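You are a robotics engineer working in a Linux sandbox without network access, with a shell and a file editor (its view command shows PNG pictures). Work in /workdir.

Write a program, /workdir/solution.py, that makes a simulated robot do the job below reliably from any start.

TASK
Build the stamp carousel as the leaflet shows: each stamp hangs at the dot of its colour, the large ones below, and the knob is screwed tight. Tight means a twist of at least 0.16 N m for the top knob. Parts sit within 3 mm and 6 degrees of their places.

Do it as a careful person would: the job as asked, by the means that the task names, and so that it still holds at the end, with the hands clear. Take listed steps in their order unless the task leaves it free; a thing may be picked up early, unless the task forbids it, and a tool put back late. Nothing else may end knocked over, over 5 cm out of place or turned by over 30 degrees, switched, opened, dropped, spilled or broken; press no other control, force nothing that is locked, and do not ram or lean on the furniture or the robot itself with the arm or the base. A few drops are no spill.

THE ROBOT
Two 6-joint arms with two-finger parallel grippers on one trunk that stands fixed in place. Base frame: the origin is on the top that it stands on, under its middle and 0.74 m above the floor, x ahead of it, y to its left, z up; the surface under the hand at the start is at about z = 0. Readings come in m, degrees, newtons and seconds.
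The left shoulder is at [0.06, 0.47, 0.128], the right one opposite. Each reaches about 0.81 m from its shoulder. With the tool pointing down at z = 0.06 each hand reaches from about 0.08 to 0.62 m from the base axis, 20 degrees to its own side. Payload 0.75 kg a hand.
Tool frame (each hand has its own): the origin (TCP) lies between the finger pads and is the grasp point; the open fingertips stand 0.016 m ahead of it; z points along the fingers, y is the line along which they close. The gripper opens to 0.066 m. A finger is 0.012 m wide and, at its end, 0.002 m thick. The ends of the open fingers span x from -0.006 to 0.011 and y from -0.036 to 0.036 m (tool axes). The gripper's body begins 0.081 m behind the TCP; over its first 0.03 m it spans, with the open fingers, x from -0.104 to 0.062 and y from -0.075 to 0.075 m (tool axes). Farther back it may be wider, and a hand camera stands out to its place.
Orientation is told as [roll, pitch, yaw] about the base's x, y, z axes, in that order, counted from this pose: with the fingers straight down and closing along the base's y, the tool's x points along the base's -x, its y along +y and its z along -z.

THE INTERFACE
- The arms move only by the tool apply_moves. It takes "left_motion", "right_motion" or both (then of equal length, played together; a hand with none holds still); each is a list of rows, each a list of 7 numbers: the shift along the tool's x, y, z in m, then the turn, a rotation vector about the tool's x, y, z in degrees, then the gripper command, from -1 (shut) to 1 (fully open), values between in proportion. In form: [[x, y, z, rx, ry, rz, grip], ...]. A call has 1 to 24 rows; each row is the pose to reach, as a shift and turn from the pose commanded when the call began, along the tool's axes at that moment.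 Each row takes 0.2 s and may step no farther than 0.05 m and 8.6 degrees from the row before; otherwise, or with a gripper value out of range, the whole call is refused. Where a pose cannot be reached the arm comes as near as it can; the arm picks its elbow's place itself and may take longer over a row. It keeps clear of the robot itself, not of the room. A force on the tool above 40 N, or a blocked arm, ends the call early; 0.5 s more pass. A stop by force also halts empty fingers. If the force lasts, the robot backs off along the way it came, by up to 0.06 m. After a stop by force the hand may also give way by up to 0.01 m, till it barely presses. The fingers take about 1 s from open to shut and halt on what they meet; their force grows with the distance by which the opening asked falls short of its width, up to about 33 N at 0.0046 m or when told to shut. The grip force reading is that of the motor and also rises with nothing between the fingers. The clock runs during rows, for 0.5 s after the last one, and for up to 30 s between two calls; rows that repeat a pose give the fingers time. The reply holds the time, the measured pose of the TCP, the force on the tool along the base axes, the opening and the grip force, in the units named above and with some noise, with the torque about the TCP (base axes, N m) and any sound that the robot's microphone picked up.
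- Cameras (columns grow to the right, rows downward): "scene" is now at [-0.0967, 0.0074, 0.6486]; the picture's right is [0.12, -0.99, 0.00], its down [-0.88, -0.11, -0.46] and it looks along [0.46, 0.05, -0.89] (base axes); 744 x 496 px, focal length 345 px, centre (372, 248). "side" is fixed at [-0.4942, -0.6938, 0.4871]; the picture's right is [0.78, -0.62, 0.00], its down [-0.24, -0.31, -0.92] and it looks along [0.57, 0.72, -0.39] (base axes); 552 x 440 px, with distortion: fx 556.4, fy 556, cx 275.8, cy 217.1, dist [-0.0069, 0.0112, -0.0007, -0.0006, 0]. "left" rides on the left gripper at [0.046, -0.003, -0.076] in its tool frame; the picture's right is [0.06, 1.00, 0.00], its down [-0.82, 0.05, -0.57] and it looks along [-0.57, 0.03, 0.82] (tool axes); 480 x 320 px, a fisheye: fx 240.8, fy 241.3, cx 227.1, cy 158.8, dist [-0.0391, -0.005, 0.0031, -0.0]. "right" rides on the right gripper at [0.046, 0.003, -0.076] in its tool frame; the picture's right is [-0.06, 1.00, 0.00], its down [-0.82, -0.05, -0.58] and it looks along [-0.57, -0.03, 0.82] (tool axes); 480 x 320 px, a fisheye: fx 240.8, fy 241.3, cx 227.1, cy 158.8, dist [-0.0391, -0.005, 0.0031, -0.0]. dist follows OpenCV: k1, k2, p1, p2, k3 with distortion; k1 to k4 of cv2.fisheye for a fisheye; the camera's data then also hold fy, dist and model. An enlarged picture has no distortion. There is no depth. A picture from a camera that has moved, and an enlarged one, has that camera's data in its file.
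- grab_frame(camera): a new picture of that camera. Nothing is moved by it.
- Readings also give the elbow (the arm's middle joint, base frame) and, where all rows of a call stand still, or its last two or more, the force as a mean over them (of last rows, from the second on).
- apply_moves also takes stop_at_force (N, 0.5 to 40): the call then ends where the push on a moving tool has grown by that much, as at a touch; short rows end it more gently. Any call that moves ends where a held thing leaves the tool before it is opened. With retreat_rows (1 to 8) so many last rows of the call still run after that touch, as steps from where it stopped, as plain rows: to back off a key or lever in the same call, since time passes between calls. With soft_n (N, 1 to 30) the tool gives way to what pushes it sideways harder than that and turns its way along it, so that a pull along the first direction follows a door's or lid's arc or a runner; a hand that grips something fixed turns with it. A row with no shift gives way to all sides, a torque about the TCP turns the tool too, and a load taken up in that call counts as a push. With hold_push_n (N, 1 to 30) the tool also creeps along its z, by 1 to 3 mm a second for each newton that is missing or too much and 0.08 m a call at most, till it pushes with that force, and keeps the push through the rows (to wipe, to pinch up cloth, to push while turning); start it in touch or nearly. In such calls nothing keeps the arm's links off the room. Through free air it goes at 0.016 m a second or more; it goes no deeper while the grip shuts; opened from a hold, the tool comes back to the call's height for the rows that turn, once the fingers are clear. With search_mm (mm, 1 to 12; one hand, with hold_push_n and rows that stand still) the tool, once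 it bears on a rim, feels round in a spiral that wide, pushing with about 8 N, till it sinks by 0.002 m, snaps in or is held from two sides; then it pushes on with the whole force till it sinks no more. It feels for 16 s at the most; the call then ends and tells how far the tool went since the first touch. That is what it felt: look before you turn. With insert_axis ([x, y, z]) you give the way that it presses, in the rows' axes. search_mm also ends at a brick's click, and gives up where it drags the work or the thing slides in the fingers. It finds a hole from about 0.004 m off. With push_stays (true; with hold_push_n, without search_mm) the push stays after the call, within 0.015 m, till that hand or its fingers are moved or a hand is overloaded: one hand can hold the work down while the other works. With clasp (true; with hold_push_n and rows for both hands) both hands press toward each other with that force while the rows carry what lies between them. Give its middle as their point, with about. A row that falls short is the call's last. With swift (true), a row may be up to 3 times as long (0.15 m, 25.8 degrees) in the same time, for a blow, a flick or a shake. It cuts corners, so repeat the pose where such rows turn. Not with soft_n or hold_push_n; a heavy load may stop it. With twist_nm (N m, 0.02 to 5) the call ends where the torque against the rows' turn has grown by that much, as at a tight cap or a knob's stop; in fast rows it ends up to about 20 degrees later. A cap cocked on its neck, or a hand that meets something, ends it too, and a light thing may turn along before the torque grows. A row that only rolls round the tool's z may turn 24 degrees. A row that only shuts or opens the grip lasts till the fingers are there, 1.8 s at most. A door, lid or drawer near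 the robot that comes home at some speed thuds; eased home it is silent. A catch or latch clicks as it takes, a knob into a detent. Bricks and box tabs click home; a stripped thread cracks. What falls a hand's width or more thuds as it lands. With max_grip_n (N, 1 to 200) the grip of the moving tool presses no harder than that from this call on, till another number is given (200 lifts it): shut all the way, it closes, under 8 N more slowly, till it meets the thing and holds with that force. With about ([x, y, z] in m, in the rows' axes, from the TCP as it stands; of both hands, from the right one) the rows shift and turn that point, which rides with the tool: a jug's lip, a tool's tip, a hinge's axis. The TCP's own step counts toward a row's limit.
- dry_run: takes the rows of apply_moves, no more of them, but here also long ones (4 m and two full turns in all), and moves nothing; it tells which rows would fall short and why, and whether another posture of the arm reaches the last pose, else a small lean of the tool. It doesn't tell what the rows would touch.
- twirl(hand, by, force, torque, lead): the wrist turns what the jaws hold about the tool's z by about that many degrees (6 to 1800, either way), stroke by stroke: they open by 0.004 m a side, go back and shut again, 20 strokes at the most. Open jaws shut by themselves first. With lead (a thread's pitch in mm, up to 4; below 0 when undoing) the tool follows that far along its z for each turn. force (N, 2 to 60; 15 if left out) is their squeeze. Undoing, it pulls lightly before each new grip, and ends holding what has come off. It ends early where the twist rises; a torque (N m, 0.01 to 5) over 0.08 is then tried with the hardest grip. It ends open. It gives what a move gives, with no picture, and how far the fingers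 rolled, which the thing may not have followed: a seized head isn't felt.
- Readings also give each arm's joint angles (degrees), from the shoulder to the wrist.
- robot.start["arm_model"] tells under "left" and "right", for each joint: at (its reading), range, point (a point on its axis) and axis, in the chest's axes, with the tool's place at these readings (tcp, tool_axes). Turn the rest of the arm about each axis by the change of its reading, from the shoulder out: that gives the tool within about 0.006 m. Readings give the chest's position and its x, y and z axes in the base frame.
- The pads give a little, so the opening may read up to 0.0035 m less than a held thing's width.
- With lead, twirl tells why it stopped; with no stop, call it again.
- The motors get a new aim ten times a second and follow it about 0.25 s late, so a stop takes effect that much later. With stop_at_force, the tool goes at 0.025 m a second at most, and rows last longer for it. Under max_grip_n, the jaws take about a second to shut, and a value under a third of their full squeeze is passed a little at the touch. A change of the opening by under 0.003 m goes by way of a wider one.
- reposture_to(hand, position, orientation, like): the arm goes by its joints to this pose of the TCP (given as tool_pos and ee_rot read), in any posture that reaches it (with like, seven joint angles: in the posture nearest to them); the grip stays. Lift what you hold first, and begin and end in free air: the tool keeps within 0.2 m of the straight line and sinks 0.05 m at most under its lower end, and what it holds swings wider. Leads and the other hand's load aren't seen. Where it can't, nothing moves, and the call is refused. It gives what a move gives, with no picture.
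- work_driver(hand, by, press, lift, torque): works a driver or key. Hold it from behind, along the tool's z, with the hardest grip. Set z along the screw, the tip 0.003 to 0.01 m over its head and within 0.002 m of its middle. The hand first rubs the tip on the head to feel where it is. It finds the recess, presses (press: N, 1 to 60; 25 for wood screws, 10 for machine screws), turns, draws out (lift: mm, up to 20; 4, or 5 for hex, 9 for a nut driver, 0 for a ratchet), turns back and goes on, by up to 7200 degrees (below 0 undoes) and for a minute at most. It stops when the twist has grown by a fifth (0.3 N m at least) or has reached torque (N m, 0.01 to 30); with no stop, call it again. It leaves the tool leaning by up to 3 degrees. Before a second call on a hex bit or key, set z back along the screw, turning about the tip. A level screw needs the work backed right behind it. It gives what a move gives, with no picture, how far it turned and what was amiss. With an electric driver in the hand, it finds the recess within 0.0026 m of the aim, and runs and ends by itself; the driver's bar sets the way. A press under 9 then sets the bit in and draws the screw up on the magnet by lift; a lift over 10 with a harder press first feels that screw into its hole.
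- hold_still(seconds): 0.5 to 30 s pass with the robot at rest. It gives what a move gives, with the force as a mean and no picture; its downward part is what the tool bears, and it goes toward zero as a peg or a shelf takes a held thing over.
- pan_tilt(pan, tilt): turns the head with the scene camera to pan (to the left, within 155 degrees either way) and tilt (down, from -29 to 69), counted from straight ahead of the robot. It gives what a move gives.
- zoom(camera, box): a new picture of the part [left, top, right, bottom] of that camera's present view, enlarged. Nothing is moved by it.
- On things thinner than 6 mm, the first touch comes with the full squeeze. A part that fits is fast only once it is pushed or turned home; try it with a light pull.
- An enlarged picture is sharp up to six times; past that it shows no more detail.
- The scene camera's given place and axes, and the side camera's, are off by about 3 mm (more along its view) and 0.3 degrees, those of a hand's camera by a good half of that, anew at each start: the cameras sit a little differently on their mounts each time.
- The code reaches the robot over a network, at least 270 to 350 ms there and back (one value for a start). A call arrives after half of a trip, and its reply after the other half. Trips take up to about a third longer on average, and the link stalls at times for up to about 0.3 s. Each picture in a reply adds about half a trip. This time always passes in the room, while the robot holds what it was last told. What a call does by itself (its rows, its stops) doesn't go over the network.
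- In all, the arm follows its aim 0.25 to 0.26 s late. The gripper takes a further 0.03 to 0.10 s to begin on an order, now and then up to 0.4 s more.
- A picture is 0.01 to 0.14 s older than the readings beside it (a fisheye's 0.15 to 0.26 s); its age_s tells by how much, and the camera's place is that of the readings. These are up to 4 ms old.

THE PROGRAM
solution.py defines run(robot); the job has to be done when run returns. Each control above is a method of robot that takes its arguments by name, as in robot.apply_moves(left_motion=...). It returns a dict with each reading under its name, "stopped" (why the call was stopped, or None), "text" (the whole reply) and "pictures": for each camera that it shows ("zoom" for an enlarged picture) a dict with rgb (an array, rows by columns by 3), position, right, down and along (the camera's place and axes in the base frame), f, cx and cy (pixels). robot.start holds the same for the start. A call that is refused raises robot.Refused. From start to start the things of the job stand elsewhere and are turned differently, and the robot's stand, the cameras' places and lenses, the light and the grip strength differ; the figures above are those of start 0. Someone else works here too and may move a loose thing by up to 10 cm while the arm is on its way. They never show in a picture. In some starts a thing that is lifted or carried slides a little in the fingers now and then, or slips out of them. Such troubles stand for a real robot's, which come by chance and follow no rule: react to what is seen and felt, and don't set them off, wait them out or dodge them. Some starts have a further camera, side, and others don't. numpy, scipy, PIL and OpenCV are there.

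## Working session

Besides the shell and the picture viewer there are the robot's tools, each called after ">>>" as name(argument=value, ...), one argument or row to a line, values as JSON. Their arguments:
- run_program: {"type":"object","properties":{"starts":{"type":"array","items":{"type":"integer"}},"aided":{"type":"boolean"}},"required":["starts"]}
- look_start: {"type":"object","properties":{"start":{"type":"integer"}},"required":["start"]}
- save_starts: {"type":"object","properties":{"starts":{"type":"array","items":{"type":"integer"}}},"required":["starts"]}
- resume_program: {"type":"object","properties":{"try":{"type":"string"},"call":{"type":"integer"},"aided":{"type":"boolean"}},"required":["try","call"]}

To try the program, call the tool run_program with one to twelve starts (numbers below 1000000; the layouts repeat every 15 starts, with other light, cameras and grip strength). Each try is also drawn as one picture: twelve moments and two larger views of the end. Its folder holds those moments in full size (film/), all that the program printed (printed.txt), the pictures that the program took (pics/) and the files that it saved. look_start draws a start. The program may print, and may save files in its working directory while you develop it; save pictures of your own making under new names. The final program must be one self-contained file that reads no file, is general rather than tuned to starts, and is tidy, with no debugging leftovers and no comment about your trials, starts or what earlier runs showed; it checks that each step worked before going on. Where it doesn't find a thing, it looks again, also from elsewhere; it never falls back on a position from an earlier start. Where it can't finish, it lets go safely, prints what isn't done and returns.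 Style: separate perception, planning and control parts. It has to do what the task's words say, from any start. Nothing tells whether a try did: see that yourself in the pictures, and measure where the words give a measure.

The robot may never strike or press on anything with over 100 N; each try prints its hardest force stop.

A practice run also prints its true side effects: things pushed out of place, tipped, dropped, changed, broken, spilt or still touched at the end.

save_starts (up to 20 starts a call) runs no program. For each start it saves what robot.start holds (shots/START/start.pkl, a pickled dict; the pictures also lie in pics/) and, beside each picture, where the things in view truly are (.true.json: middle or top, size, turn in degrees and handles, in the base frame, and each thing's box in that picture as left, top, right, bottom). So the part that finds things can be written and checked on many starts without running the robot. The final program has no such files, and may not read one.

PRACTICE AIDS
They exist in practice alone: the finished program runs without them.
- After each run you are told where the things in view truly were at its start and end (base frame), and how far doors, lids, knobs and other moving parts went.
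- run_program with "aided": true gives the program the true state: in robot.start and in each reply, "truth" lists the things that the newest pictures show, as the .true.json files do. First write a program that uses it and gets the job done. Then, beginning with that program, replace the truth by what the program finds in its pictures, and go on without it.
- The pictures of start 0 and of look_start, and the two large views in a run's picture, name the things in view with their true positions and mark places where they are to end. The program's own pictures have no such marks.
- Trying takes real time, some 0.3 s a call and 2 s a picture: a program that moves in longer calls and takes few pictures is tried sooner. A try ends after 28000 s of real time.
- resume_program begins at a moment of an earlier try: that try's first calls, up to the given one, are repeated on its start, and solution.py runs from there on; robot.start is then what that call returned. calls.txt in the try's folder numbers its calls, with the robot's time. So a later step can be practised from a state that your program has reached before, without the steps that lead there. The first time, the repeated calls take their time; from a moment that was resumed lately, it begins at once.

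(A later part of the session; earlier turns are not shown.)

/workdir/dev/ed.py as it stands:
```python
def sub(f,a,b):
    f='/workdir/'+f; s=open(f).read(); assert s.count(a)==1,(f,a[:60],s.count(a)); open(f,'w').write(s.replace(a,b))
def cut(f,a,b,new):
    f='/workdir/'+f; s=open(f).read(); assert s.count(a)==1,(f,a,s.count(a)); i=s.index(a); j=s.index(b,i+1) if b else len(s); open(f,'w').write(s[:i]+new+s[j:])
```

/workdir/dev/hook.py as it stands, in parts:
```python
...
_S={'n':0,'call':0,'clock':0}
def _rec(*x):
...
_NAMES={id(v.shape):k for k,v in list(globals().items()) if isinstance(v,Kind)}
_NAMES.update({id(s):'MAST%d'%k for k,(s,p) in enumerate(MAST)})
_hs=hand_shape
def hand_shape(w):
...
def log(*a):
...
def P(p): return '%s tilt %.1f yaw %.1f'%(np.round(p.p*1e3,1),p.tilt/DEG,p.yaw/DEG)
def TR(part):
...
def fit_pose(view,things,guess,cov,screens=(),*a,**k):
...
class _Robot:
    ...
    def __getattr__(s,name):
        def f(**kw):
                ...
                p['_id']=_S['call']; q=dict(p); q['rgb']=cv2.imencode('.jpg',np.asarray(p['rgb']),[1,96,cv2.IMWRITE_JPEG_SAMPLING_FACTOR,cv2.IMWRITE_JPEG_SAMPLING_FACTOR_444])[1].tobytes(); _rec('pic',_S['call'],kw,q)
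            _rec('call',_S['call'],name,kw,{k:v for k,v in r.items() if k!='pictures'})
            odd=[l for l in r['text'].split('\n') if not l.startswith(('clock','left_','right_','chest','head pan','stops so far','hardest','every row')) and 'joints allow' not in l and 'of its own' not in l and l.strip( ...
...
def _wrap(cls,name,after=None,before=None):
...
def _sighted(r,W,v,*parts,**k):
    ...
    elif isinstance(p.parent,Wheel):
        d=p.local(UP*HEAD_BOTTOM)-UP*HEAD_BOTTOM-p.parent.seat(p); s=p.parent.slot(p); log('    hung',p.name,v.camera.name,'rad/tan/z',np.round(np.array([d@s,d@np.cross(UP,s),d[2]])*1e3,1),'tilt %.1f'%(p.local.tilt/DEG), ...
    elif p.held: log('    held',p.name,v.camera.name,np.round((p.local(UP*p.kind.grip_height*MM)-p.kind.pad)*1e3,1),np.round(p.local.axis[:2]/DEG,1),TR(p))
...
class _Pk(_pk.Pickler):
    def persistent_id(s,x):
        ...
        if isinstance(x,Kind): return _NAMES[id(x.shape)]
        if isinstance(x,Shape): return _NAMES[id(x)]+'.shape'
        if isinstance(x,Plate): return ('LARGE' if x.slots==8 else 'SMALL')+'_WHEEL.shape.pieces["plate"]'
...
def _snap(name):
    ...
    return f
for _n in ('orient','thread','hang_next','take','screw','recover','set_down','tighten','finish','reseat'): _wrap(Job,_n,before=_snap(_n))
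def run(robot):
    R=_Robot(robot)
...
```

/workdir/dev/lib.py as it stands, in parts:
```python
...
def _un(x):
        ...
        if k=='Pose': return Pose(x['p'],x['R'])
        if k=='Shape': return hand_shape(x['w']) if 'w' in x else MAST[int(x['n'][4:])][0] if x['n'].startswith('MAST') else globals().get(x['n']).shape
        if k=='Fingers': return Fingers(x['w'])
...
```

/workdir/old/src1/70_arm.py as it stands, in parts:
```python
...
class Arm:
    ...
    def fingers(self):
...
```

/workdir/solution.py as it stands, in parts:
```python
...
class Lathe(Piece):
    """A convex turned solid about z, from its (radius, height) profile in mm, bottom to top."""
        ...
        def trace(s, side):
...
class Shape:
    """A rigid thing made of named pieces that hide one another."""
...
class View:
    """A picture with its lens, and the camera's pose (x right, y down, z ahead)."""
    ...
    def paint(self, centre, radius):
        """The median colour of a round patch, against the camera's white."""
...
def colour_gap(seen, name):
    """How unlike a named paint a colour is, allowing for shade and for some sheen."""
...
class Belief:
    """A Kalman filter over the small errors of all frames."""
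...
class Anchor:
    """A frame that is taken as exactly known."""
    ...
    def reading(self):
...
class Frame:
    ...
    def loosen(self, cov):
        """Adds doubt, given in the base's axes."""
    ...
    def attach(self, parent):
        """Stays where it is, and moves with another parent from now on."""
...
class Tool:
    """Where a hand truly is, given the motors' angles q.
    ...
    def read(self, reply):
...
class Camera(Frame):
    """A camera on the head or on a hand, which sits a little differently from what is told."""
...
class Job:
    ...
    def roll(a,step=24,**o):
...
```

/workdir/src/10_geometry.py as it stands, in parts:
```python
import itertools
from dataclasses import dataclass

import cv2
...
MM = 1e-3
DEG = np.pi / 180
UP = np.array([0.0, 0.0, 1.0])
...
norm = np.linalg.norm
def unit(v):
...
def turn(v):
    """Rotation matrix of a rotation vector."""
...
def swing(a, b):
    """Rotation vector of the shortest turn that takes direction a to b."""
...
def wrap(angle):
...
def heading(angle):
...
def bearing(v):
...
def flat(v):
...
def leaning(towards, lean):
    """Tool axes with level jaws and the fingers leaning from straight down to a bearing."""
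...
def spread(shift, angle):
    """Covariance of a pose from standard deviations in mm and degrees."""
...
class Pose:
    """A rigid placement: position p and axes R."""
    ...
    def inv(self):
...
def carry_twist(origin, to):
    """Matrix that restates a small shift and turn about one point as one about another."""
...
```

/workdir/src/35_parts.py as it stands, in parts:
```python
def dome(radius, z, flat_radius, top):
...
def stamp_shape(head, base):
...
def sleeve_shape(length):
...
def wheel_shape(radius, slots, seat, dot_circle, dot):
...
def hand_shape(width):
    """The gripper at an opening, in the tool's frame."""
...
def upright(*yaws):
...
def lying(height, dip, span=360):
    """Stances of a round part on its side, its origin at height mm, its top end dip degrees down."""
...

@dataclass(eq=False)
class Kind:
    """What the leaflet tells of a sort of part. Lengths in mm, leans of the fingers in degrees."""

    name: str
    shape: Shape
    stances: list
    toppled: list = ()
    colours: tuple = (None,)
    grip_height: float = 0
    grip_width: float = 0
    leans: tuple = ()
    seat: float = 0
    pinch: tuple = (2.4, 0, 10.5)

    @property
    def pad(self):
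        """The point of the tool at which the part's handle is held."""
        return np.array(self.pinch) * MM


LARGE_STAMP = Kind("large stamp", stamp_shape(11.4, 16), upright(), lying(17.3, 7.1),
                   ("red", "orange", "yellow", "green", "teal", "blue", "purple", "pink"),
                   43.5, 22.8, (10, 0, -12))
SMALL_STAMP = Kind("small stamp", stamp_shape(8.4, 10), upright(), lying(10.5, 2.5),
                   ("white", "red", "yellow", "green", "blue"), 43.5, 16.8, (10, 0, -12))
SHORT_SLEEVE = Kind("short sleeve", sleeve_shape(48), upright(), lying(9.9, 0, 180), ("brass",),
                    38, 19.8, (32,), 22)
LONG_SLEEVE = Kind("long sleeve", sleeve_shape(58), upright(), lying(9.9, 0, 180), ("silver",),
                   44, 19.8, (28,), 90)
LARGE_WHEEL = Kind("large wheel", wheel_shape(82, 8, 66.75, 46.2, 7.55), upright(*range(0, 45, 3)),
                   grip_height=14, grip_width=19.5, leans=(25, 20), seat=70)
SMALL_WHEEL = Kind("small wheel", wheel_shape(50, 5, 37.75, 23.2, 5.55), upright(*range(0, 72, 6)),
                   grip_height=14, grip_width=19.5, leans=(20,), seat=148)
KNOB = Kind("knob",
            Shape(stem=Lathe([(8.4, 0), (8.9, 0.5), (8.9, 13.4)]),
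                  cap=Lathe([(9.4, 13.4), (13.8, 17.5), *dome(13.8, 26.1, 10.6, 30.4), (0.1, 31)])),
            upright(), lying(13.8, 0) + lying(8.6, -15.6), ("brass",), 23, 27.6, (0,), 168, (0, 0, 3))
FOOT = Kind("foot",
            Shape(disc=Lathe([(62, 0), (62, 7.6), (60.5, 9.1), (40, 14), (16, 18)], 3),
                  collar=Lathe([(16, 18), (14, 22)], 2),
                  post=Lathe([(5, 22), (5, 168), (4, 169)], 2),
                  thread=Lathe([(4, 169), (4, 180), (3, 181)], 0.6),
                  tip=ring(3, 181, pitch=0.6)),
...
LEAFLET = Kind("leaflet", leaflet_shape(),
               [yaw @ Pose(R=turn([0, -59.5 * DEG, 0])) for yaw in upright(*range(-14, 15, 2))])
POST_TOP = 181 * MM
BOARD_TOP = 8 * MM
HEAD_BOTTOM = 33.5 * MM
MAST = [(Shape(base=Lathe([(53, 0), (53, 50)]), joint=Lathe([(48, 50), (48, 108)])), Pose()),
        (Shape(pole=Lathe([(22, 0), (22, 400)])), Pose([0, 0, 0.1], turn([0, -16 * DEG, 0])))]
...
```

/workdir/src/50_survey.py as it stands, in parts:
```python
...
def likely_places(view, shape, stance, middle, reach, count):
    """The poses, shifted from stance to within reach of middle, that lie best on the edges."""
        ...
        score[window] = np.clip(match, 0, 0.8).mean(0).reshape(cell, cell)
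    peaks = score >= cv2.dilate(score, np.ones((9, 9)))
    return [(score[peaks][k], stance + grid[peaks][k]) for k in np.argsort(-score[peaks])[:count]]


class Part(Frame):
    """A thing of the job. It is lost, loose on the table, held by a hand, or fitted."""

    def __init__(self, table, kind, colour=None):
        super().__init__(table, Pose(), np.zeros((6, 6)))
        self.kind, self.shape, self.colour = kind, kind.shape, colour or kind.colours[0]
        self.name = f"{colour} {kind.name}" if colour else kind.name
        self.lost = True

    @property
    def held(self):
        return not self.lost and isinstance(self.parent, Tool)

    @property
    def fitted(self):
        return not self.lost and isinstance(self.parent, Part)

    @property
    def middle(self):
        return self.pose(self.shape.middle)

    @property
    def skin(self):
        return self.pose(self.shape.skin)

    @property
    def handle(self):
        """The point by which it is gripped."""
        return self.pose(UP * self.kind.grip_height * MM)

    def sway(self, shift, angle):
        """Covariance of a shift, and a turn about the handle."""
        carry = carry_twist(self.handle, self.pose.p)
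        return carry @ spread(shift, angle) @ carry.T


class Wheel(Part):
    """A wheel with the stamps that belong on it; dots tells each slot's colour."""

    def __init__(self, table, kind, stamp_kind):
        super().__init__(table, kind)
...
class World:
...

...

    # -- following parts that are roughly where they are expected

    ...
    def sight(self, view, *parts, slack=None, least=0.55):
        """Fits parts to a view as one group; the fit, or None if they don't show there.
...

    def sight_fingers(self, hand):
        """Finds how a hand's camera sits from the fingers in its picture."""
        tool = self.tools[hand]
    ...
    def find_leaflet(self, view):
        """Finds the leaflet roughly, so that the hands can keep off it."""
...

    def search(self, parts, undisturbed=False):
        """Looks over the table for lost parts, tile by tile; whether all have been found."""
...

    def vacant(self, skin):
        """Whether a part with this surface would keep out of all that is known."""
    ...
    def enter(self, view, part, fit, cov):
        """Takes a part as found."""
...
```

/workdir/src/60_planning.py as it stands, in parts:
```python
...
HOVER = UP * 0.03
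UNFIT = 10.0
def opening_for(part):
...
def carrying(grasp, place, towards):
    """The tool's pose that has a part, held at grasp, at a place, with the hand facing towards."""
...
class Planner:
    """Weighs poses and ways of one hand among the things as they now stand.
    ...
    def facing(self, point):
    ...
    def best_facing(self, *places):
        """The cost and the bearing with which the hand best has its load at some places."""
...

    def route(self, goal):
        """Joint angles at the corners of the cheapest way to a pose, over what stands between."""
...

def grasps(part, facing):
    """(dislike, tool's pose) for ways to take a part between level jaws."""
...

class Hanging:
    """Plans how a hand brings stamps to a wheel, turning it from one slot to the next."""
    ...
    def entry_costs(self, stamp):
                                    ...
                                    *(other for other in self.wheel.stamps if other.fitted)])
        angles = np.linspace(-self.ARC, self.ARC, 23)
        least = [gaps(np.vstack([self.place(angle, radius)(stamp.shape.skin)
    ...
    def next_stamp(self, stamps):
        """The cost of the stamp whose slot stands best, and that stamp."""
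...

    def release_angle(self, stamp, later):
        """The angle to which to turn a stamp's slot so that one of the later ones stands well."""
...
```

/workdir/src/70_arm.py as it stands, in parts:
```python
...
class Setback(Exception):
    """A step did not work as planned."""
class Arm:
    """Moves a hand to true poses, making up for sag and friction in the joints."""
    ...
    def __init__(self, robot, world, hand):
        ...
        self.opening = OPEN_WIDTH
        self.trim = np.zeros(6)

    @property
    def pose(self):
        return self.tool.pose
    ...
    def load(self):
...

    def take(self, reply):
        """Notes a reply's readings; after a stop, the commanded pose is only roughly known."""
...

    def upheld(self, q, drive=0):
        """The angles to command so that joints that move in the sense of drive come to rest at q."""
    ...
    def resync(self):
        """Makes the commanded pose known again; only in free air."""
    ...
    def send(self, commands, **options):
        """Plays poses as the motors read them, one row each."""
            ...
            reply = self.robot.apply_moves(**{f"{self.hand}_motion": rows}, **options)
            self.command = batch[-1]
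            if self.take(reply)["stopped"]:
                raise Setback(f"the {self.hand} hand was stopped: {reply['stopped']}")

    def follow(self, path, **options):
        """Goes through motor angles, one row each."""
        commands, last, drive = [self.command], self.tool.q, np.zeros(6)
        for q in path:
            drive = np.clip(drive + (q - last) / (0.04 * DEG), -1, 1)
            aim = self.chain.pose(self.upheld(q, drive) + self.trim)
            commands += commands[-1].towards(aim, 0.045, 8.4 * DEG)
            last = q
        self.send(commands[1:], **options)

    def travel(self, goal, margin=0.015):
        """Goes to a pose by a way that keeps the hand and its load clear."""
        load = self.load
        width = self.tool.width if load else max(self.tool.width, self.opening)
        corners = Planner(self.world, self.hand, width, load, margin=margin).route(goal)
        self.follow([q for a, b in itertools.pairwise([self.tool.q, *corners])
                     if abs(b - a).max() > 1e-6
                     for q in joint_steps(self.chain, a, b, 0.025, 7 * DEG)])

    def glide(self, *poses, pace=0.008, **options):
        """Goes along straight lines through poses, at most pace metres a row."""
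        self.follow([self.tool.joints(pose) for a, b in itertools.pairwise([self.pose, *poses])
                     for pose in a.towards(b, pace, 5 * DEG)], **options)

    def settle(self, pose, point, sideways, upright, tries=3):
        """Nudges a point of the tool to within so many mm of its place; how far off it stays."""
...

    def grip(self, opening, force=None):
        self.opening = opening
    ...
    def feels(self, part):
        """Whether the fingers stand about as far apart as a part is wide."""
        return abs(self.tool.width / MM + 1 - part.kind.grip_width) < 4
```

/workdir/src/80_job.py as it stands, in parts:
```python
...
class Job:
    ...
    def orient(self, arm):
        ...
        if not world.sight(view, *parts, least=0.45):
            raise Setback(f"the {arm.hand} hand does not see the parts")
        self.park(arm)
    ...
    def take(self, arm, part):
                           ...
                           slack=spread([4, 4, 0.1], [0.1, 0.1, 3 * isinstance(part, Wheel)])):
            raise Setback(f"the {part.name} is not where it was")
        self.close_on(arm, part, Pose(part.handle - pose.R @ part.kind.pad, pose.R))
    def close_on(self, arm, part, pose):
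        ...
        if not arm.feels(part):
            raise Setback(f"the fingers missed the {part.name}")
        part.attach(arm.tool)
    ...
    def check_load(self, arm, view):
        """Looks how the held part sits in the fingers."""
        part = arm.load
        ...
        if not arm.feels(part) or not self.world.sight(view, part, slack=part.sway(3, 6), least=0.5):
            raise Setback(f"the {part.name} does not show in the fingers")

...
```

```bash
cd /workdir && cp -r src old/src2 && cd dev && python3 - <<'E'
from ed import *
sub('src/10_geometry.py','from dataclasses import dataclass\n','from contextlib import contextmanager\nfrom dataclasses import dataclass\nfrom functools import partial\n')
# ---- parts
cut('src/35_parts.py','@dataclass(eq=False)','FOOT = Kind','''@dataclass(eq=False)
class Kind:
    """A sort of part. Lengths in mm, leans of the fingers in degrees."""

    name: str
    shape: Shape
    stances: list
    toppled: list = ()
    colours: tuple = (None,)
    seat: float = 0
    grip_height: float = 0
    grip_width: float = 0
    leans: tuple = ()
    pinch: tuple = (2.4, 0, 10.5)

    @property
    def pad(self):
        """The point of the tool at which the part's handle is held."""
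        return np.array(self.pinch) * MM


LARGE_STAMP = Kind("large stamp", stamp_shape(11.4, 16), upright(), lying(17.3, 7.1),
                   ("red", "orange", "yellow", "green", "teal", "blue", "purple", "pink"),
                   seat=40.5, grip_height=43.5, grip_width=22.8, leans=(10, 0, -12))
SMALL_STAMP = Kind("small stamp", stamp_shape(8.4, 10), upright(), lying(10.5, 2.5),
                   ("white", "red", "yellow", "green", "blue"),
                   seat=118.5, grip_height=43.5, grip_width=16.8, leans=(10, 0, -12))
SHORT_SLEEVE = Kind("short sleeve", sleeve_shape(48), upright(), lying(9.9, 0, 180), ("brass",),
                    seat=22, grip_height=38, grip_width=19.8, leans=(32,))
LONG_SLEEVE = Kind("long sleeve", sleeve_shape(58), upright(), lying(9.9, 0, 180), ("silver",),
                   seat=90, grip_height=44, grip_width=19.8, leans=(28,))
LARGE_WHEEL = Kind("large wheel", wheel_shape(82, 8, 66.75, 46.2, 7.55), upright(*range(0, 45, 3)),
                   seat=70, grip_height=14, grip_width=19.5, leans=(25, 20))
SMALL_WHEEL = Kind("small wheel", wheel_shape(50, 5, 37.75, 23.2, 5.55), upright(*range(0, 72, 6)),
                   seat=148, grip_height=14, grip_width=19.5, leans=(20,))
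KNOB = Kind("knob",
            Shape(stem=Lathe([(8.4, 0), (8.9, 0.5), (8.9, 13.4)]),
                  cap=Lathe([(9.4, 13.4), (13.8, 17.5), *dome(13.8, 26.1, 10.6, 30.4), (0.1, 31)])),
            upright(), lying(13.8, 0) + lying(8.6, -15.6), ("brass",),
            seat=174, grip_height=23, grip_width=27.6, leans=(0,), pinch=(0, 0, 3))
''')
sub('src/35_parts.py','''MAST = [''','''PEG = Shape(peg=Lathe([(4.5, 0), (4.5, 10)]))
MAST = [''')
# ---- survey
sub('src/50_survey.py','''    peaks = score >= cv2.dilate(score, np.ones((9, 9)))
''','''    peaks = (score >= cv2.dilate(score, np.ones((9, 9)))) & (abs(grid - flat(middle)) < reach).all(2)
''')
cut('src/50_survey.py','class Part(Frame)','    # -- following parts','''class Part(Frame):
    """A thing of the job. It is lost, loose on the table, held by a hand, or fitted to its bearer."""

    def __init__(self, table, kind, bearer=None, colour=None):
        super().__init__(table, Pose(), np.zeros((6, 6)))
        self.kind, self.shape, self.bearer = kind, kind.shape, bearer
        self.colour = colour or kind.colours[0]
        self.name = f"{colour} {kind.name}" if colour else kind.name
        self.lost = True

    @property
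    def loose(self):
        return not self.lost and isinstance(self.parent, Anchor)

    @property
    def held(self):
        return isinstance(self.parent, Tool)

    @property
    def fitted(self):
        return self.parent is self.bearer

    @property
    def standing(self):
        return self.pose.tilt < 40 * DEG

    @property
    def middle(self):
        return self.pose(self.shape.middle)

    @property
    def skin(self):
        return self.pose(self.shape.skin)

    @property
    def handle(self):
        """The point by which it is gripped."""
        return self.pose(UP * self.kind.grip_height * MM)

    @property
    def seat(self):
        """The pose in which it is to be let go."""
        if isinstance(self.bearer, Wheel):
            return self.bearer.pose @ Pose(self.bearer.hook(self))
        return self.bearer.pose @ Pose(UP * self.kind.seat * MM)

    @property
    def misfit(self):
        """How far its handle is from where it is to be let go."""
        return self.handle - self.seat(UP * self.kind.grip_height * MM)

    def sway(self, shift, angle):
        """Covariance of a shift, and a turn about the handle."""
        carry = carry_twist(self.handle, self.pose.p)
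        return carry @ spread(shift, angle) @ carry.T

    def turn_over(self):
        """Counts the other end of a sleeve as its top."""
        self.local = self.local @ Pose(2 * self.shape.middle, turn([np.pi, 0, 0]))
        self.loosen(spread(1, 1))


class Wheel(Part):
    """A wheel with the stamps that belong on it; dots tells each slot's colour."""

    def __init__(self, table, kind, bearer, stamp_kind):
        super().__init__(table, kind, bearer)
        self.stamps = [Part(table, stamp_kind, self, colour) for colour in stamp_kind.colours]
        self.dots, self.dots_known = list(stamp_kind.colours), False
        self.plate = self.shape.pieces["plate"]

    def slot(self, stamp):
        """The direction of a stamp's slot in the wheel's frame."""
        return heading(2 * np.pi * self.dots.index(stamp.colour) / len(self.dots))

    def hook(self, stamp):
        """Where a stamp hangs, in the wheel's frame."""
        return self.slot(stamp) * self.plate.seat + UP * (self.plate.thick - HEAD_BOTTOM)

    def holds(self, stamp):
        """Whether a stamp hangs straight at the end of its slot."""
        return (stamp.fitted and norm(stamp.misfit[:2]) < 2.3 * MM
                and abs(stamp.misfit[2]) < 3 * MM and stamp.local.tilt < 4.5 * DEG)

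    def spin(self, angle):
        self.local = self.local @ Pose(R=turn(UP * angle))

    def read_dots(self, view, outline):
        """Learns the dots' colours; later, tells from them whether it has spun by whole slots."""
        count = len(self.dots)
        unlike = np.zeros((count, count))
        for k in range(count):
            rim = self.shape.pieces[f"dot{k}"].points
            if (outline.names == f"dot{k}").sum() >= 0.9 * len(rim):
                seen = view.paint(self.pose(rim.mean(0)), 2.5 * MM)
                unlike[k] = [colour_gap(seen, name) for name in self.dots]
        if not self.dots_known:
            self.dots = [self.dots[k] for k in linear_sum_assignment(unlike)[1]]
            self.dots_known = True
            return False
        costs = np.array([np.trace(np.roll(unlike, -k, axis=1)) for k in range(count)])
        spun = int(np.argmin(costs)) if costs.min() < costs[0] - 0.25 else 0
        self.spin(-2 * np.pi * spun / count)
        return spun > 0


class World:
    """Everything that is known about the robot's hands, its cameras and the parts."""

    TILE = 0.16
    TILES = [np.array([x, y, 0.0]) for x in (0.11, -0.03, 0.36) for y in (0, -0.24, 0.24, -0.48, 0.48)]

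    def __init__(self, robot):
        self.belief = Belief()
        self.table = table = Anchor(self.belief, Pose())
        self.tools = {hand: Tool(self.belief, robot.start, hand) for hand in ("left", "right")}
        self.cameras = {hand: Camera(robot, hand, tool, spread(2, 0.2))
                        for hand, tool in self.tools.items()}
        head = Anchor(self.belief, View(robot.start["pictures"]["scene"]).pose)
        self.overhead = Camera(robot, "scene", head, spread([3, 3, 6], 0.35))
        self.fixtures = list(MAST)
        self.foot, self.leaflet = Part(table, FOOT), Part(table, LEAFLET)
        self.short_sleeve, self.long_sleeve, self.knob = (
            Part(table, kind, self.foot) for kind in (SHORT_SLEEVE, LONG_SLEEVE, KNOB))
        self.large_wheel = Wheel(table, LARGE_WHEEL, self.foot, LARGE_STAMP)
        self.small_wheel = Wheel(table, SMALL_WHEEL, self.foot, SMALL_STAMP)
        self.wheels = [self.large_wheel, self.small_wheel]
        self.parts = [frame for frame in self.belief.frames if isinstance(frame, Part)]
        self.kit = [part for part in self.parts if part is not self.leaflet]

    def solids(self, without=()):
        """(shape, pose) of the fixtures, the hands and the parts whose place is known."""
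        hands = [(hand_shape(tool.width), tool.pose) for tool in self.tools.values()
                 if tool not in without]
        return self.fixtures + hands + [(part.shape, part.pose) for part in self.parts
                                        if not part.lost and part not in without]

    def lose(self, part):
        part.place(self.table, part.pose, np.zeros((6, 6)))
        part.lost = True

    @property
    def missing(self):
        return [part for part in self.kit if part.lost]

''')
cut('src/50_survey.py','    def sight_fingers','    def sight_fingers'[:0]+'        """Finds how a hand','''    def match(self, view, part, pose, cov, without=()):
        """Fits a part near a pose in a view, without taking it into the belief."""
        screens = self.screens(view, pose(part.shape.middle), part.shape.size, [part, *without])
        return fit_pose(view, [(part.shape, Pose())], pose, cov, screens, tries=1)

    def take_stock(self, parts):
        """Counts those parts as lost that the head no longer sees at their places."""
        view = self.overhead.view(np.vstack([part.skin for part in parts]), 0.01)
        gone = [part for part in parts
                if self.match(view, part, part.pose, spread([2.5, 2.5, 2], 1)).share < 0.5]
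        for part in gone:
            self.lose(part)

    def sight_wheel(self, view, wheel):
        """Follows a wheel on the post; whether it shows, turned about as expected."""
        wheel.loosen(spread(0.05, [0.4, 0.4, 1]))
        self.foot.loosen(spread([0.3, 0.3, 0], 0))
        fit = self.sight(view, wheel, slack=spread(0.1, [0.5, 0.5, 5]), least=0.5)
        return bool(fit) and not wheel.read_dots(view, fit.outline)

    def review_carousel(self):
        """Finds the foot and the wheels on it again, after they may have been pushed or spun."""
        view = self.overhead.view(self.foot.skin, 0.04)
        self.foot.loosen(spread([1, 1, 0], 0))
        self.sight(view, self.foot, slack=spread([8, 8, 0], 0))
        for wheel in reversed(self.wheels):
            if wheel.fitted:
                best = max((self.match(view, wheel, wheel.pose @ stance, spread(2, [1, 1, 2]),
                                       wheel.stamps) for stance in wheel.kind.stances),
                           key=lambda fit: fit.support)
                wheel.spin(best.pose.yaw - wheel.pose.yaw)
                wheel.read_dots(view, best.outline)
                self.sight_wheel(view, wheel)

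    def sight_fingers(self, hand):
''')
cut('src/50_survey.py','    def search(self','    def vacant','''    def search_table(self, undisturbed=False):
        """Looks over the table for the missing parts, tile by tile."""
        tiles = list(self.TILES)
        while tiles and self.missing:
            tiles.sort(key=lambda tile: 0 if undisturbed else norm(tile - self.missing[0].pose.p))
            middle = tiles.pop(0) + UP * BOARD_TOP * (1 if undisturbed else 0.5)
            view = self.overhead.view(middle + UP * 0.022, self.TILE + 0.01)
            self.spot(view, self.missing, middle, self.TILE, undisturbed)

    def search(self):
        """Looks for missing parts on their seats, on the table and on top of the wheels."""
        for part in self.missing:
            if part.bearer and not part.bearer.lost and norm(part.misfit[:2]) < 0.1:
                self.spot(self.overhead.view(part.seat(part.shape.skin), 0.02), [part],
                          part.seat.p, 0.006, undisturbed=True)
                if not part.lost:
                    part.attach(part.bearer)
        self.search_table()
        for wheel in self.wheels:
            if wheel.fitted and self.missing:
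                self.spot(self.overhead.view(wheel.skin, 0.03), self.missing,
                          wheel.pose(UP * wheel.plate.thick), wheel.plate.radius + 0.02)

    def spot(self, view, parts, middle, reach, undisturbed=False):
        """Finds lost parts that rest at the level of middle, and within reach of it, in a view.

        Undisturbed parts stand at just that level; others may lie, and be a little higher or lower.
        """
        for toppled in (False,) if undisturbed else (False, True):
            finds = []
            for kind in dict.fromkeys(part.kind for part in parts if part.lost):
                alike = [part for part in parts if part.lost and part.kind is kind]
                level, give = (0, 0.3) if kind is FOOT else (middle[2], 0.5 if undisturbed else 5)
                stances = [s + UP * level for s in (kind.toppled if toppled else kind.stances)]
                cov = spread([100, 100, give], [0.4 * give, 0.4 * give, 10 * (len(stances) > 1)])
                finds += [(self.merit(view, part, fit), part, fit, cov)
                          for fit in self.fits(view, alike, stances, middle, reach)
                          for part in alike]
            for merit, part, fit, cov in sorted(finds, key=lambda find: -find[0]):
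                if merit > 0.58 and part.lost and self.vacant(fit.pose(part.shape.skin)):
                    self.enter(view, part, fit, cov)

    def fits(self, view, alike, stances, middle, reach):
        """Fits of parts of one kind at their likeliest places in a view."""
        shape, count = alike[0].shape, len(alike) + 3 + len(stances) // 4
        places = [place for stance in stances
                  for place in likely_places(view, shape, stance, middle, reach, 16)]
        places = (pose for score, pose in sorted(places, key=lambda place: -place[0])
                  if score > 0.27 and self.vacant(pose(shape.skin)))
        angle = min(2.5 * MM / shape.size / DEG, 5)
        cov = spread([1.5, 1.5, 2], [angle / 3, angle / 3, angle])
        return [self.match(view, alike[0], pose, cov) for pose in itertools.islice(places, count)]

''')
# ---- planning
cut('src/60_planning.py','def grasps(part','class Hanging','''def grasps(part, facing, leans):
    """(dislike, tool's pose) for ways to take a part between level jaws."""
    axis = part.pose.axis
    if part.standing:
        lean_to = turn(swing(UP, axis))
        turns = [(0.15 * rank, lean_to @ leaning(facing + yaw * DEG, lean * DEG))
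                 for rank, lean in enumerate(leans) for yaw in range(-135, 136, 15)]
        pads = [(0, part.kind.pad), (1.2, part.kind.pad + [3 * MM, 0, 0])]
    else:
        turns = [(0.03 * abs(45 - lean), leaning(bearing(-side * axis), side * lean * DEG))
                 for side in (1, -1) for lean in (52, 42, 34, 26)]
        pads = [(0, np.array([3, 0, 12]) * MM)]
    return [(a + b, Pose(part.handle - R @ pad, R)) for a, R in turns for b, pad in pads]


def plan_grasp(world, hands, part, leans, goals=None):
    """The best (hand, tool's pose) to take a part, or None.

    Goals are (dislike, point); the part must then be fit to be stood at one of them.
    """
    options = []
    for hand in hands:
        planner = Planner(world, hand, opening_for(part), ignoring=[part], margin=0.008)
        options += [(dislike + planner.cost(pose, pose + HOVER), hand, pose)
                    for dislike, pose in grasps(part, planner.facing(part.handle), leans)]
    best, least = None, UNFIT
    for cost, hand, pose in sorted(options, key=lambda option: option[0])[:40]:
        if cost < least and goals:
            planner = Planner(world, hand, opening_for(part), part, pose.inv() @ part.pose)
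            cost += planner.best_goal(goals)[0]
        if cost < least:
            best, least = (hand, pose), cost
    return best


def lookouts(world, hand, point):
    """Poses from which a hand's camera sees a point on the table from different sides."""
    planner = Planner(world, hand, margin=0.025)
    for side in (0, 50, -50):
        towards = planner.facing(point) + side * DEG
        poses = (Pose(flat(point) - back * heading(towards) + UP * height, leaning(towards, 0))
                 for back, height in ((0.06, 0.1), (0.1, 0.11), (0.1, 0.17), (0.12, 0.23)))
        yield from itertools.islice((pose for pose in poses if planner.cost(pose) < 3), 1)


''')
sub('src/60_planning.py','''    def route(self''','''    def best_goal(self, goals):
        """The cost, bearing and point that suit best to stand the load at one of some goals."""
        best = (np.inf, None, None)
        for dislike, point in sorted(goals, key=lambda goal: goal[0]):
            if dislike + 0.3 < best[0]:
                cost, towards = self.best_facing(Pose(point + UP * 2 * MM), Pose(point + HOVER))
                best = min(best, (cost + dislike, towards, point), key=lambda choice: choice[0])
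        return best

    def route(self''')
sub('src/60_planning.py','np.linspace(-self.ARC, self.ARC, 23)','np.linspace(-1.3, 1.3, 29) * self.ARC')
sub('src/60_planning.py','''    def release_angle(''','''    def crank(self, stamp):
        """The hung stamp by which best to turn the wheel for another stamp's slot, if any."""
        wanted = np.sign(self.angle(stamp)) * 0.5 * self.ARC
        hung = [other for other in self.wheel.stamps
                if other.fitted and abs(self.angle(other)) < 2 * self.ARC]
        return min(hung, key=lambda other: abs(self.angle(other) - wanted), default=None)

    def release_angle(''')
# ---- arm
cut('src/70_arm.py','    def take(self, reply)','    def upheld','')
sub('src/70_arm.py','''        self.trim = np.zeros(6)

''','''        self.trim = np.zeros(6)
        self.twist = 0.0

''')
cut('src/70_arm.py','            self.command = batch[-1]','    def follow','''            self.command = batch[-1]
            self.heed(reply)

    def heed(self, reply):
        """Notes a move's readings, and raises a setback if it was cut short or lost its load."""
        self.tool.read(reply)
        self.twist = -np.dot(reply[f"{self.hand}_ft_torque"], self.tool.reading.axis)
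        if reply["stopped"]:
            self.command, self.in_step = self.chain.pose(self.upheld(self.tool.q)), False
        part = self.load
        if part and not self.feels(part):
            self.world.lose(part)
            self.grip(opening_for(part))
            raise Setback(f"the {part.name} slipped out of the {self.hand} hand")
        if reply["stopped"]:
            self.grip(self.opening)
            raise Setback(reply["stopped"])

    @contextmanager
    def leaving_by(self, way):
        """Backs the hand out through the poses of way() if what is done within fails."""
        try:
            yield
        except Setback:
            self.glide(*way())
            raise

''')
sub('src/70_arm.py','''    def grip(self''','''    def roll(self, degrees):
        """Turns the wrist about the fingers' axis."""
        steps = np.linspace(0, degrees, 2 + int(abs(degrees) / 20))[1:]
        self.send([self.command @ Pose(R=turn(UP * step * DEG)) for step in steps])

    def grip(self''')
E
cd .. && rm src/80_job.py && cat > src/75_handling.py <<'E'
# =============================================================================
# Control: finding, taking and putting down parts
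# =============================================================================

FIRM_GRIP = 25
LIGHT_GRIP = 6


class Handler:
    """Finds, takes and puts down parts with both arms."""

    def __init__(self, robot):
        self.robot, self.world = robot, World(robot)
        self.arms = {hand: Arm(robot, self.world, hand) for hand in self.world.tools}
        self.spots = []
        self.stamp_arm = None

    def nearest_arm(self, point):
        return min(self.arms.values(), key=lambda arm: norm(point - arm.chain.shoulder))

    def park(self, but=None):
        """Takes hands out of each other's way and out of the head's view of the parts."""
        for arm in self.arms.values():
            towards = -np.sign(arm.chain.shoulder[1]) * 25 * DEG
            goal = Pose(flat(arm.chain.shoulder) + 0.25 * heading(towards) + UP * 0.18,
                        leaning(towards, 0))
            if arm.load:
                goal = carrying(arm.load.local, Pose(flat(goal.p) + UP * 0.1), towards)
            if arm is not but and norm(goal.p - arm.pose.p) > 0.02:
                arm.travel(goal, margin=0.025)
                arm.resync()

    # -- looking

    def survey(self):
        """Finds the parts with the head, and lets each hand find its own true place from them."""
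        world = self.world
        self.robot.pan_tilt(pan=0, tilt=68)
        for _ in range(2):
            if world.leaflet.lost:
                world.find_leaflet(world.overhead.view())
            world.search_table(undisturbed=True)
            if world.leaflet.lost or world.missing:
                self.park()
        self.find(world.foot)
        for arm in self.arms.values():
            self.orient(arm)
        self.note_places()

    def orient(self, arm):
        world = self.world
        world.sight_fingers(arm.hand)
        parts = [part for part in world.kit if part.loose and part.bearer
                 and self.nearest_arm(part.pose.p) is arm] or [world.foot]
        towards = bearing(np.mean([part.pose.p for part in parts], axis=0) - arm.chain.shoulder)
        self.park(but=arm)
        for height in (0.135, 0.18):
            arm.travel(Pose(flat(arm.chain.shoulder) + 0.235 * heading(towards) + UP * height,
                            leaning(towards, -8 * DEG)), margin=0.035)
            arm.resync()
            if world.sight(arm.camera.view(), *parts, least=0.45):
                return
        raise Setback(f"the {arm.hand} hand does not see the parts")

    def note_places(self):
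        """Notes the pegs, and the level spots that parts leave free for putting others down."""
        world = self.world
        world.fixtures += [(PEG, part.pose) for part in (world.short_sleeve, world.long_sleeve,
                                                         *world.wheels) if part.loose]
        homes = [stamp.pose.p for wheel in world.wheels for stamp in wheel.stamps if stamp.loose]
        if not homes:
            raise Setback("no stamp shows")
        self.spots = [(0, home) for home in homes]
        if world.large_wheel.loose:
            self.spots += [(3, world.large_wheel.pose(0.045 * heading(k))) for k in range(6)]
        self.stamp_arm = self.nearest_arm(np.mean(homes, axis=0))

    def find(self, *wanted):
        """Looks for missing parts with the head; if none of the wanted shows, with the hands too."""
        world = self.world
        if world.missing:
            self.park()
            world.search()
        places = [flat(part.pose.p) for part in (wanted[0], world.foot)]
        for place, arm in itertools.product(places, self.arms.values()):
            for pose in lookouts(world, arm.hand, place):
                if not all(part.lost for part in wanted):
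                    return
                self.spot_from(arm, pose, place)
        if all(part.lost for part in wanted):
            raise Setback(f"the {wanted[0].name} is nowhere to be seen")

    def spot_from(self, arm, pose, place):
        if not arm.load:
            self.park(but=arm)
            arm.travel(pose, margin=0.025)
            self.world.spot(arm.camera.view(), self.world.missing, place + UP * BOARD_TOP / 2, 0.12)

    def look_closer(self, part):
        """Looks at a toppled part from the side, for the height and the way that it lies."""
        arm = self.nearest_arm(part.middle)
        if "tube" in part.shape.pieces and part.pose.axis @ (part.middle - arm.chain.shoulder) < 0:
            part.turn_over()
        self.park(but=arm)
        for pose in lookouts(self.world, arm.hand, part.middle):
            arm.travel(pose, margin=0.02)
            if self.world.sight(arm.camera.view(part.skin, 0.02), part, slack=part.sway(3, 4)):
                return

    def check_load(self, arm, view):
        """Looks how the held part sits in the fingers."""
        part = arm.load
        part.loosen(part.sway(0.3, 0.5))
        if not any(self.world.sight(view, part, slack=part.sway(*slack), least=0.5)
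                   for slack in ((3, 6), (5, 15))):
            raise Setback(f"the {part.name} does not show in the fingers")

    # -- taking and putting down

    def fetch(self, part, goal, arms):
        """Gets a part into one of some arms, held so that it can be stood at a point; that arm.

        A part that lies awkwardly, or beyond these arms, is first stood on a free spot.
        """
        world, kind, goals = self.world, part.kind, [(0, goal)]
        for _ in range(3):
            if part.held:
                arm = self.arms[part.parent.hand]
                if arm in arms and arm.holds_well():
                    return arm
                self.set_down(arm)
            self.find(part)
            if part.fitted:
                raise Setback(f"the {part.name} has dropped into its place")
            if not part.standing:
                self.look_closer(part)
            direct = (part.standing or "tube" in part.shape.pieces) and plan_grasp(
                world, [arm.hand for arm in arms], part, kind.leans, goals)
            plan = direct or plan_grasp(world, self.arms, part, (*kind.leans, 25, 45, -25), self.spots)
            if not plan:
                world.lose(part)
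                break
            arm = self.arms[plan[0]]
            self.take(arm, part, plan[1])
            if direct:
                return arm
            self.set_down(arm)
        raise Setback(f"there is no way to take the {part.name}")

    def take(self, arm, part, pose, lift=0.022):
        """Takes a part with the tool at a pose, corrected by a look from just above."""
        grasp = pose.inv() @ part.pose
        self.park(but=arm)
        arm.opening = opening_for(part)
        arm.travel(pose + HOVER)
        slack = spread([4, 4, 0.1], [0.1, 0.1, 3 * (isinstance(part, Wheel) or not part.standing)])
        if not self.world.sight(arm.camera.view(part.skin, 0.012), part, slack=slack):
            self.world.lose(part)
            raise Setback(f"the {part.name} is not where it was")
        pose = part.pose @ grasp.inv()
        with arm.leaving_by(lambda: [pose + HOVER]):
            arm.glide(pose + UP * 0.5 * MM)
            arm.settle(pose, part.kind.pad, 1.3, 1.3)
            arm.grip(0, FIRM_GRIP)
            if not arm.feels(part):
                arm.grip(max(opening_for(part), arm.tool.width + 8 * MM))
                self.world.lose(part)
                raise Setback(f"the fingers missed the {part.name}")
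            part.attach(arm.tool)
            part.local = part.local + [0, -arm.pose.inv()(part.handle)[1], 0]
            part.loosen(part.sway(0.7, 1))
            arm.glide(arm.pose + UP * lift, pace=0.006)

    def set_down(self, arm):
        """Stands the held part on the best free spot."""
        part = arm.load
        cost, towards, spot = Planner(self.world, arm.hand, opening_for(part), part).best_goal(
            [(dislike + norm(spot - part.pose.p), spot) for dislike, spot in self.spots])
        self.park(but=arm)
        arm.travel(carrying(part.local, Pose(spot + HOVER), towards))
        with suppress(Setback):
            self.check_load(arm, arm.camera.view(part.skin, 0.015))
        pose = carrying(part.local, Pose(spot - UP * 0.5 * MM), towards)
        arm.glide(pose + UP * 6 * MM)
        arm.glide(pose, pace=0.003)
        part.attach(self.world.table)
        part.local = Pose(flat(part.pose.p) + UP * spot[2],
                          turn(swing(part.pose.axis, UP)) @ part.pose.R)
        part.loosen(spread([1.5, 1.5, 0.5], 0))
        arm.grip(opening_for(part))
        arm.glide(arm.pose + UP * 0.02 + arm.pose.axis * -0.02)


E
cat > src/80_steps.py <<'E'
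# =============================================================================
# Control: the steps of the leaflet
# =============================================================================


class Threader:
    """Puts sleeves, wheels and the knob over the post."""

    OVERLAP = 7 * MM

    def __init__(self, handler):
        self.handler, self.world, self.foot = handler, handler.world, handler.world.foot
        self.arm = self.part = self.towards = None

    def at(self, height, aside=(0, 0, 0)):
        """The tool's pose that has the held part on the post's line at a height."""
        return carrying(self.part.local, Pose(self.foot.pose(UP * height) + aside), self.towards)

    def look(self):
        """Sees the held part and the post's tip from the hand and from the head."""
        world, tip = self.world, self.foot.pose(UP * POST_TOP)
        view = self.arm.camera.view([tip + UP * 0.045, tip - UP * 0.02], 0.025)
        self.handler.check_load(self.arm, view)
        world.sight(view, self.foot)
        if world.small_wheel.fitted:
            world.sight_wheel(view, world.small_wheel)
        else:
            world.sight(world.overhead.view(self.part.skin, 0.01), self.part)

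    def start(self, part):
        """Gets a part's bore over the post's tip, trying round about if it lands on top."""
        handler, world, foot = self.handler, self.world, self.foot
        arm = handler.fetch(part, foot.pose(UP * (POST_TOP + 0.008)), handler.arms.values())
        self.arm, self.part = arm, part
        foot.loosen(spread([1, 1, 0], 0))
        world.sight(world.overhead.view(foot.skin, 0.005), foot, slack=spread([5, 5, 0], 0))
        self.towards = Planner(world, arm.hand, load=part, ignoring=[foot]).best_facing(
            Pose(foot.pose(UP * (POST_TOP + 0.01))))[1]
        arm.travel(self.at(POST_TOP + 0.022))
        handler.check_load(arm, arm.camera.view(part.skin, 0.01))
        for aside in [np.zeros(3), *(2.5 * MM * heading(2.5 * k) for k in range(5))]:
            arm.glide(self.at(POST_TOP + 0.007, aside))
            for _ in range(2):
                self.look()
                arm.settle(self.at(POST_TOP + 0.006, aside), part.local.p, 1.0, 2, tries=2)
            with arm.leaving_by(self.way_up):
                arm.glide(self.at(POST_TOP - self.OVERLAP, aside), pace=0.003)
                handler.check_load(arm, arm.camera.view(part.skin, 0.01))
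            bottom = foot.pose.inv()(part.pose.p)
            if bottom[2] < POST_TOP - 3 * MM and norm(bottom[:2]) < 5 * MM:
                return flat(bottom) * aside.any()
        arm.glide(*self.way_up())
        raise Setback(f"the {part.name} does not go over the post")

    def way_up(self):
        return [self.arm.pose + UP * max(POST_TOP + 0.015 - self.part.pose.p[2], 0.01)]

    def thread(self, part):
        """Leads a sleeve or wheel down the post in a light grip, and sees that it is seated."""
        world, foot = self.world, self.foot
        aside = self.start(part)
        arm = self.arm
        clearance = Planner(world, arm.hand, opening_for(part), ignoring=[part], margin=0.003)
        heights = np.arange(part.kind.seat + 3, 160, 3) * MM
        lowest = max([heights[0]] + [h + 3 * MM for h in heights
                                     if clearance.cost(self.at(h)) > UNFIT])
        with arm.leaving_by(self.way_up):
            arm.grip(0, LIGHT_GRIP)
            self.lower(lowest, aside)
        seat = Pose(UP * part.kind.seat * MM, turn(UP * (part.pose.yaw - foot.pose.yaw)))
        part.place(foot, seat, spread(0.2, [0.4, 0.4, 4 * isinstance(part, Wheel)]))
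        arm.grip(opening_for(part))
        back = -unit(flat(arm.pose.axis))
        arm.glide(arm.pose + 0.02 * back + UP * 0.01, arm.pose + 0.05 * back + UP * 0.035, pace=0.012)
        self.handler.park()
        if not world.sight(world.overhead.view(part.skin, 0.01), part, least=0.45):
            world.lose(part)
            raise Setback(f"the {part.name} does not show on its seat")

    def lower(self, lowest, aside):
        """Goes down in short stretches, feeling sideways where the part catches."""
        catches = 0
        while (height := self.part.pose.p[2]) > lowest + 5 * MM:
            if catches > 6:
                self.arm.grip(0, FIRM_GRIP)
                raise Setback(f"the {self.part.name} sticks on the post")
            stretch = 0.007 if catches else 0.012 if height > 0.16 else 0.03
            feeler = 2 * MM * heading(2.5 * catches) * (catches > 0)
            goal = max(lowest, height - stretch)
            self.arm.glide(self.at(goal, aside + feeler), pace=0.005)
            if height > 0.16:
                self.handler.check_load(self.arm, self.arm.camera.view(self.part.skin, 0.01))
            catches = catches + 1 if self.part.pose.p[2] > goal + 3.5 * MM else 0


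class Hanger:
    """Hangs the stamps of one wheel."""

    def __init__(self, handler, wheel):
        self.handler, self.world, self.wheel = handler, handler.world, wheel
        self.arm = handler.stamp_arm
        self.plan = Hanging(self.world, self.arm.hand, wheel)
        self.stamp = self.towards = None

    def at(self, *where):
        return carrying(self.stamp.local, self.plan.place(*where), self.towards)

    def look(self):
        """Sees the held stamp and the wheel in one picture."""
        view = self.arm.camera.view([self.wheel.pose.p, *self.stamp.skin], 0.025)
        if self.stamp.held:
            self.handler.check_load(self.arm, view)
        if not self.world.sight_wheel(view, self.wheel):
            raise Setback(f"the {self.wheel.name} does not stand as expected")
        return view

    def way_out(self):
        if not self.stamp.held:
            return [self.arm.pose + HOVER]
        angle = wrap(bearing(self.stamp.pose.p - self.wheel.pose.p) - self.plan.station)
        return [self.at(angle, self.wheel.plate.seat + 2 * MM), self.at(angle, self.plan.outside)]

    def choose(self):
        """The stamp to hang next, to set straight, or to turn the wheel by."""
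        world, wheel = self.world, self.wheel
        undone = [stamp for stamp in wheel.stamps if not wheel.holds(stamp)]
        in_hand = [stamp for stamp in undone if stamp.held] or [s for s in undone if s.fitted]
        if not in_hand:
            world.take_stock([stamp for each in world.wheels for stamp in each.stamps if stamp.loose])
            self.handler.find(*undone)
        cost, stamp = self.plan.next_stamp(in_hand or [s for s in undone if not s.lost])
        if cost < UNFIT:
            return stamp
        if stamp.held:
            self.handler.set_down(self.handler.arms[stamp.parent.hand])
        crank = self.plan.crank(stamp)
        if crank is None:
            raise Setback(f"the slot of the {stamp.name} cannot be reached")
        return crank

    def hang_next(self):
        handler, arm, plan, wheel = self.handler, self.arm, self.plan, self.wheel
        stamp = self.stamp = self.choose()
        in_slot = stamp.fitted
        if in_slot:
            grasp = plan_grasp(self.world, [arm.hand], stamp, stamp.kind.leans)
            if not grasp:
                raise Setback(f"the {stamp.name} cannot be taken on the wheel")
            handler.take(arm, stamp, grasp[1], lift=6 * MM)
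        else:
            handler.fetch(stamp, plan.place(0, plan.outside, 0.05).p, [arm])
        later = [other for other in wheel.stamps if other is not stamp and not wheel.holds(other)]
        seat, entry, release = wheel.plate.seat, plan.angle(stamp), plan.release_angle(stamp, later)
        planner = Planner(self.world, arm.hand, load=stamp, ignoring=[wheel, *wheel.stamps])
        self.towards = planner.best_facing(
            plan.place(release, seat, 0), plan.place((entry + release) / 2, seat),
            plan.place(entry, seat), plan.place(entry, seat if in_slot else plan.outside))[1]
        if not in_slot:
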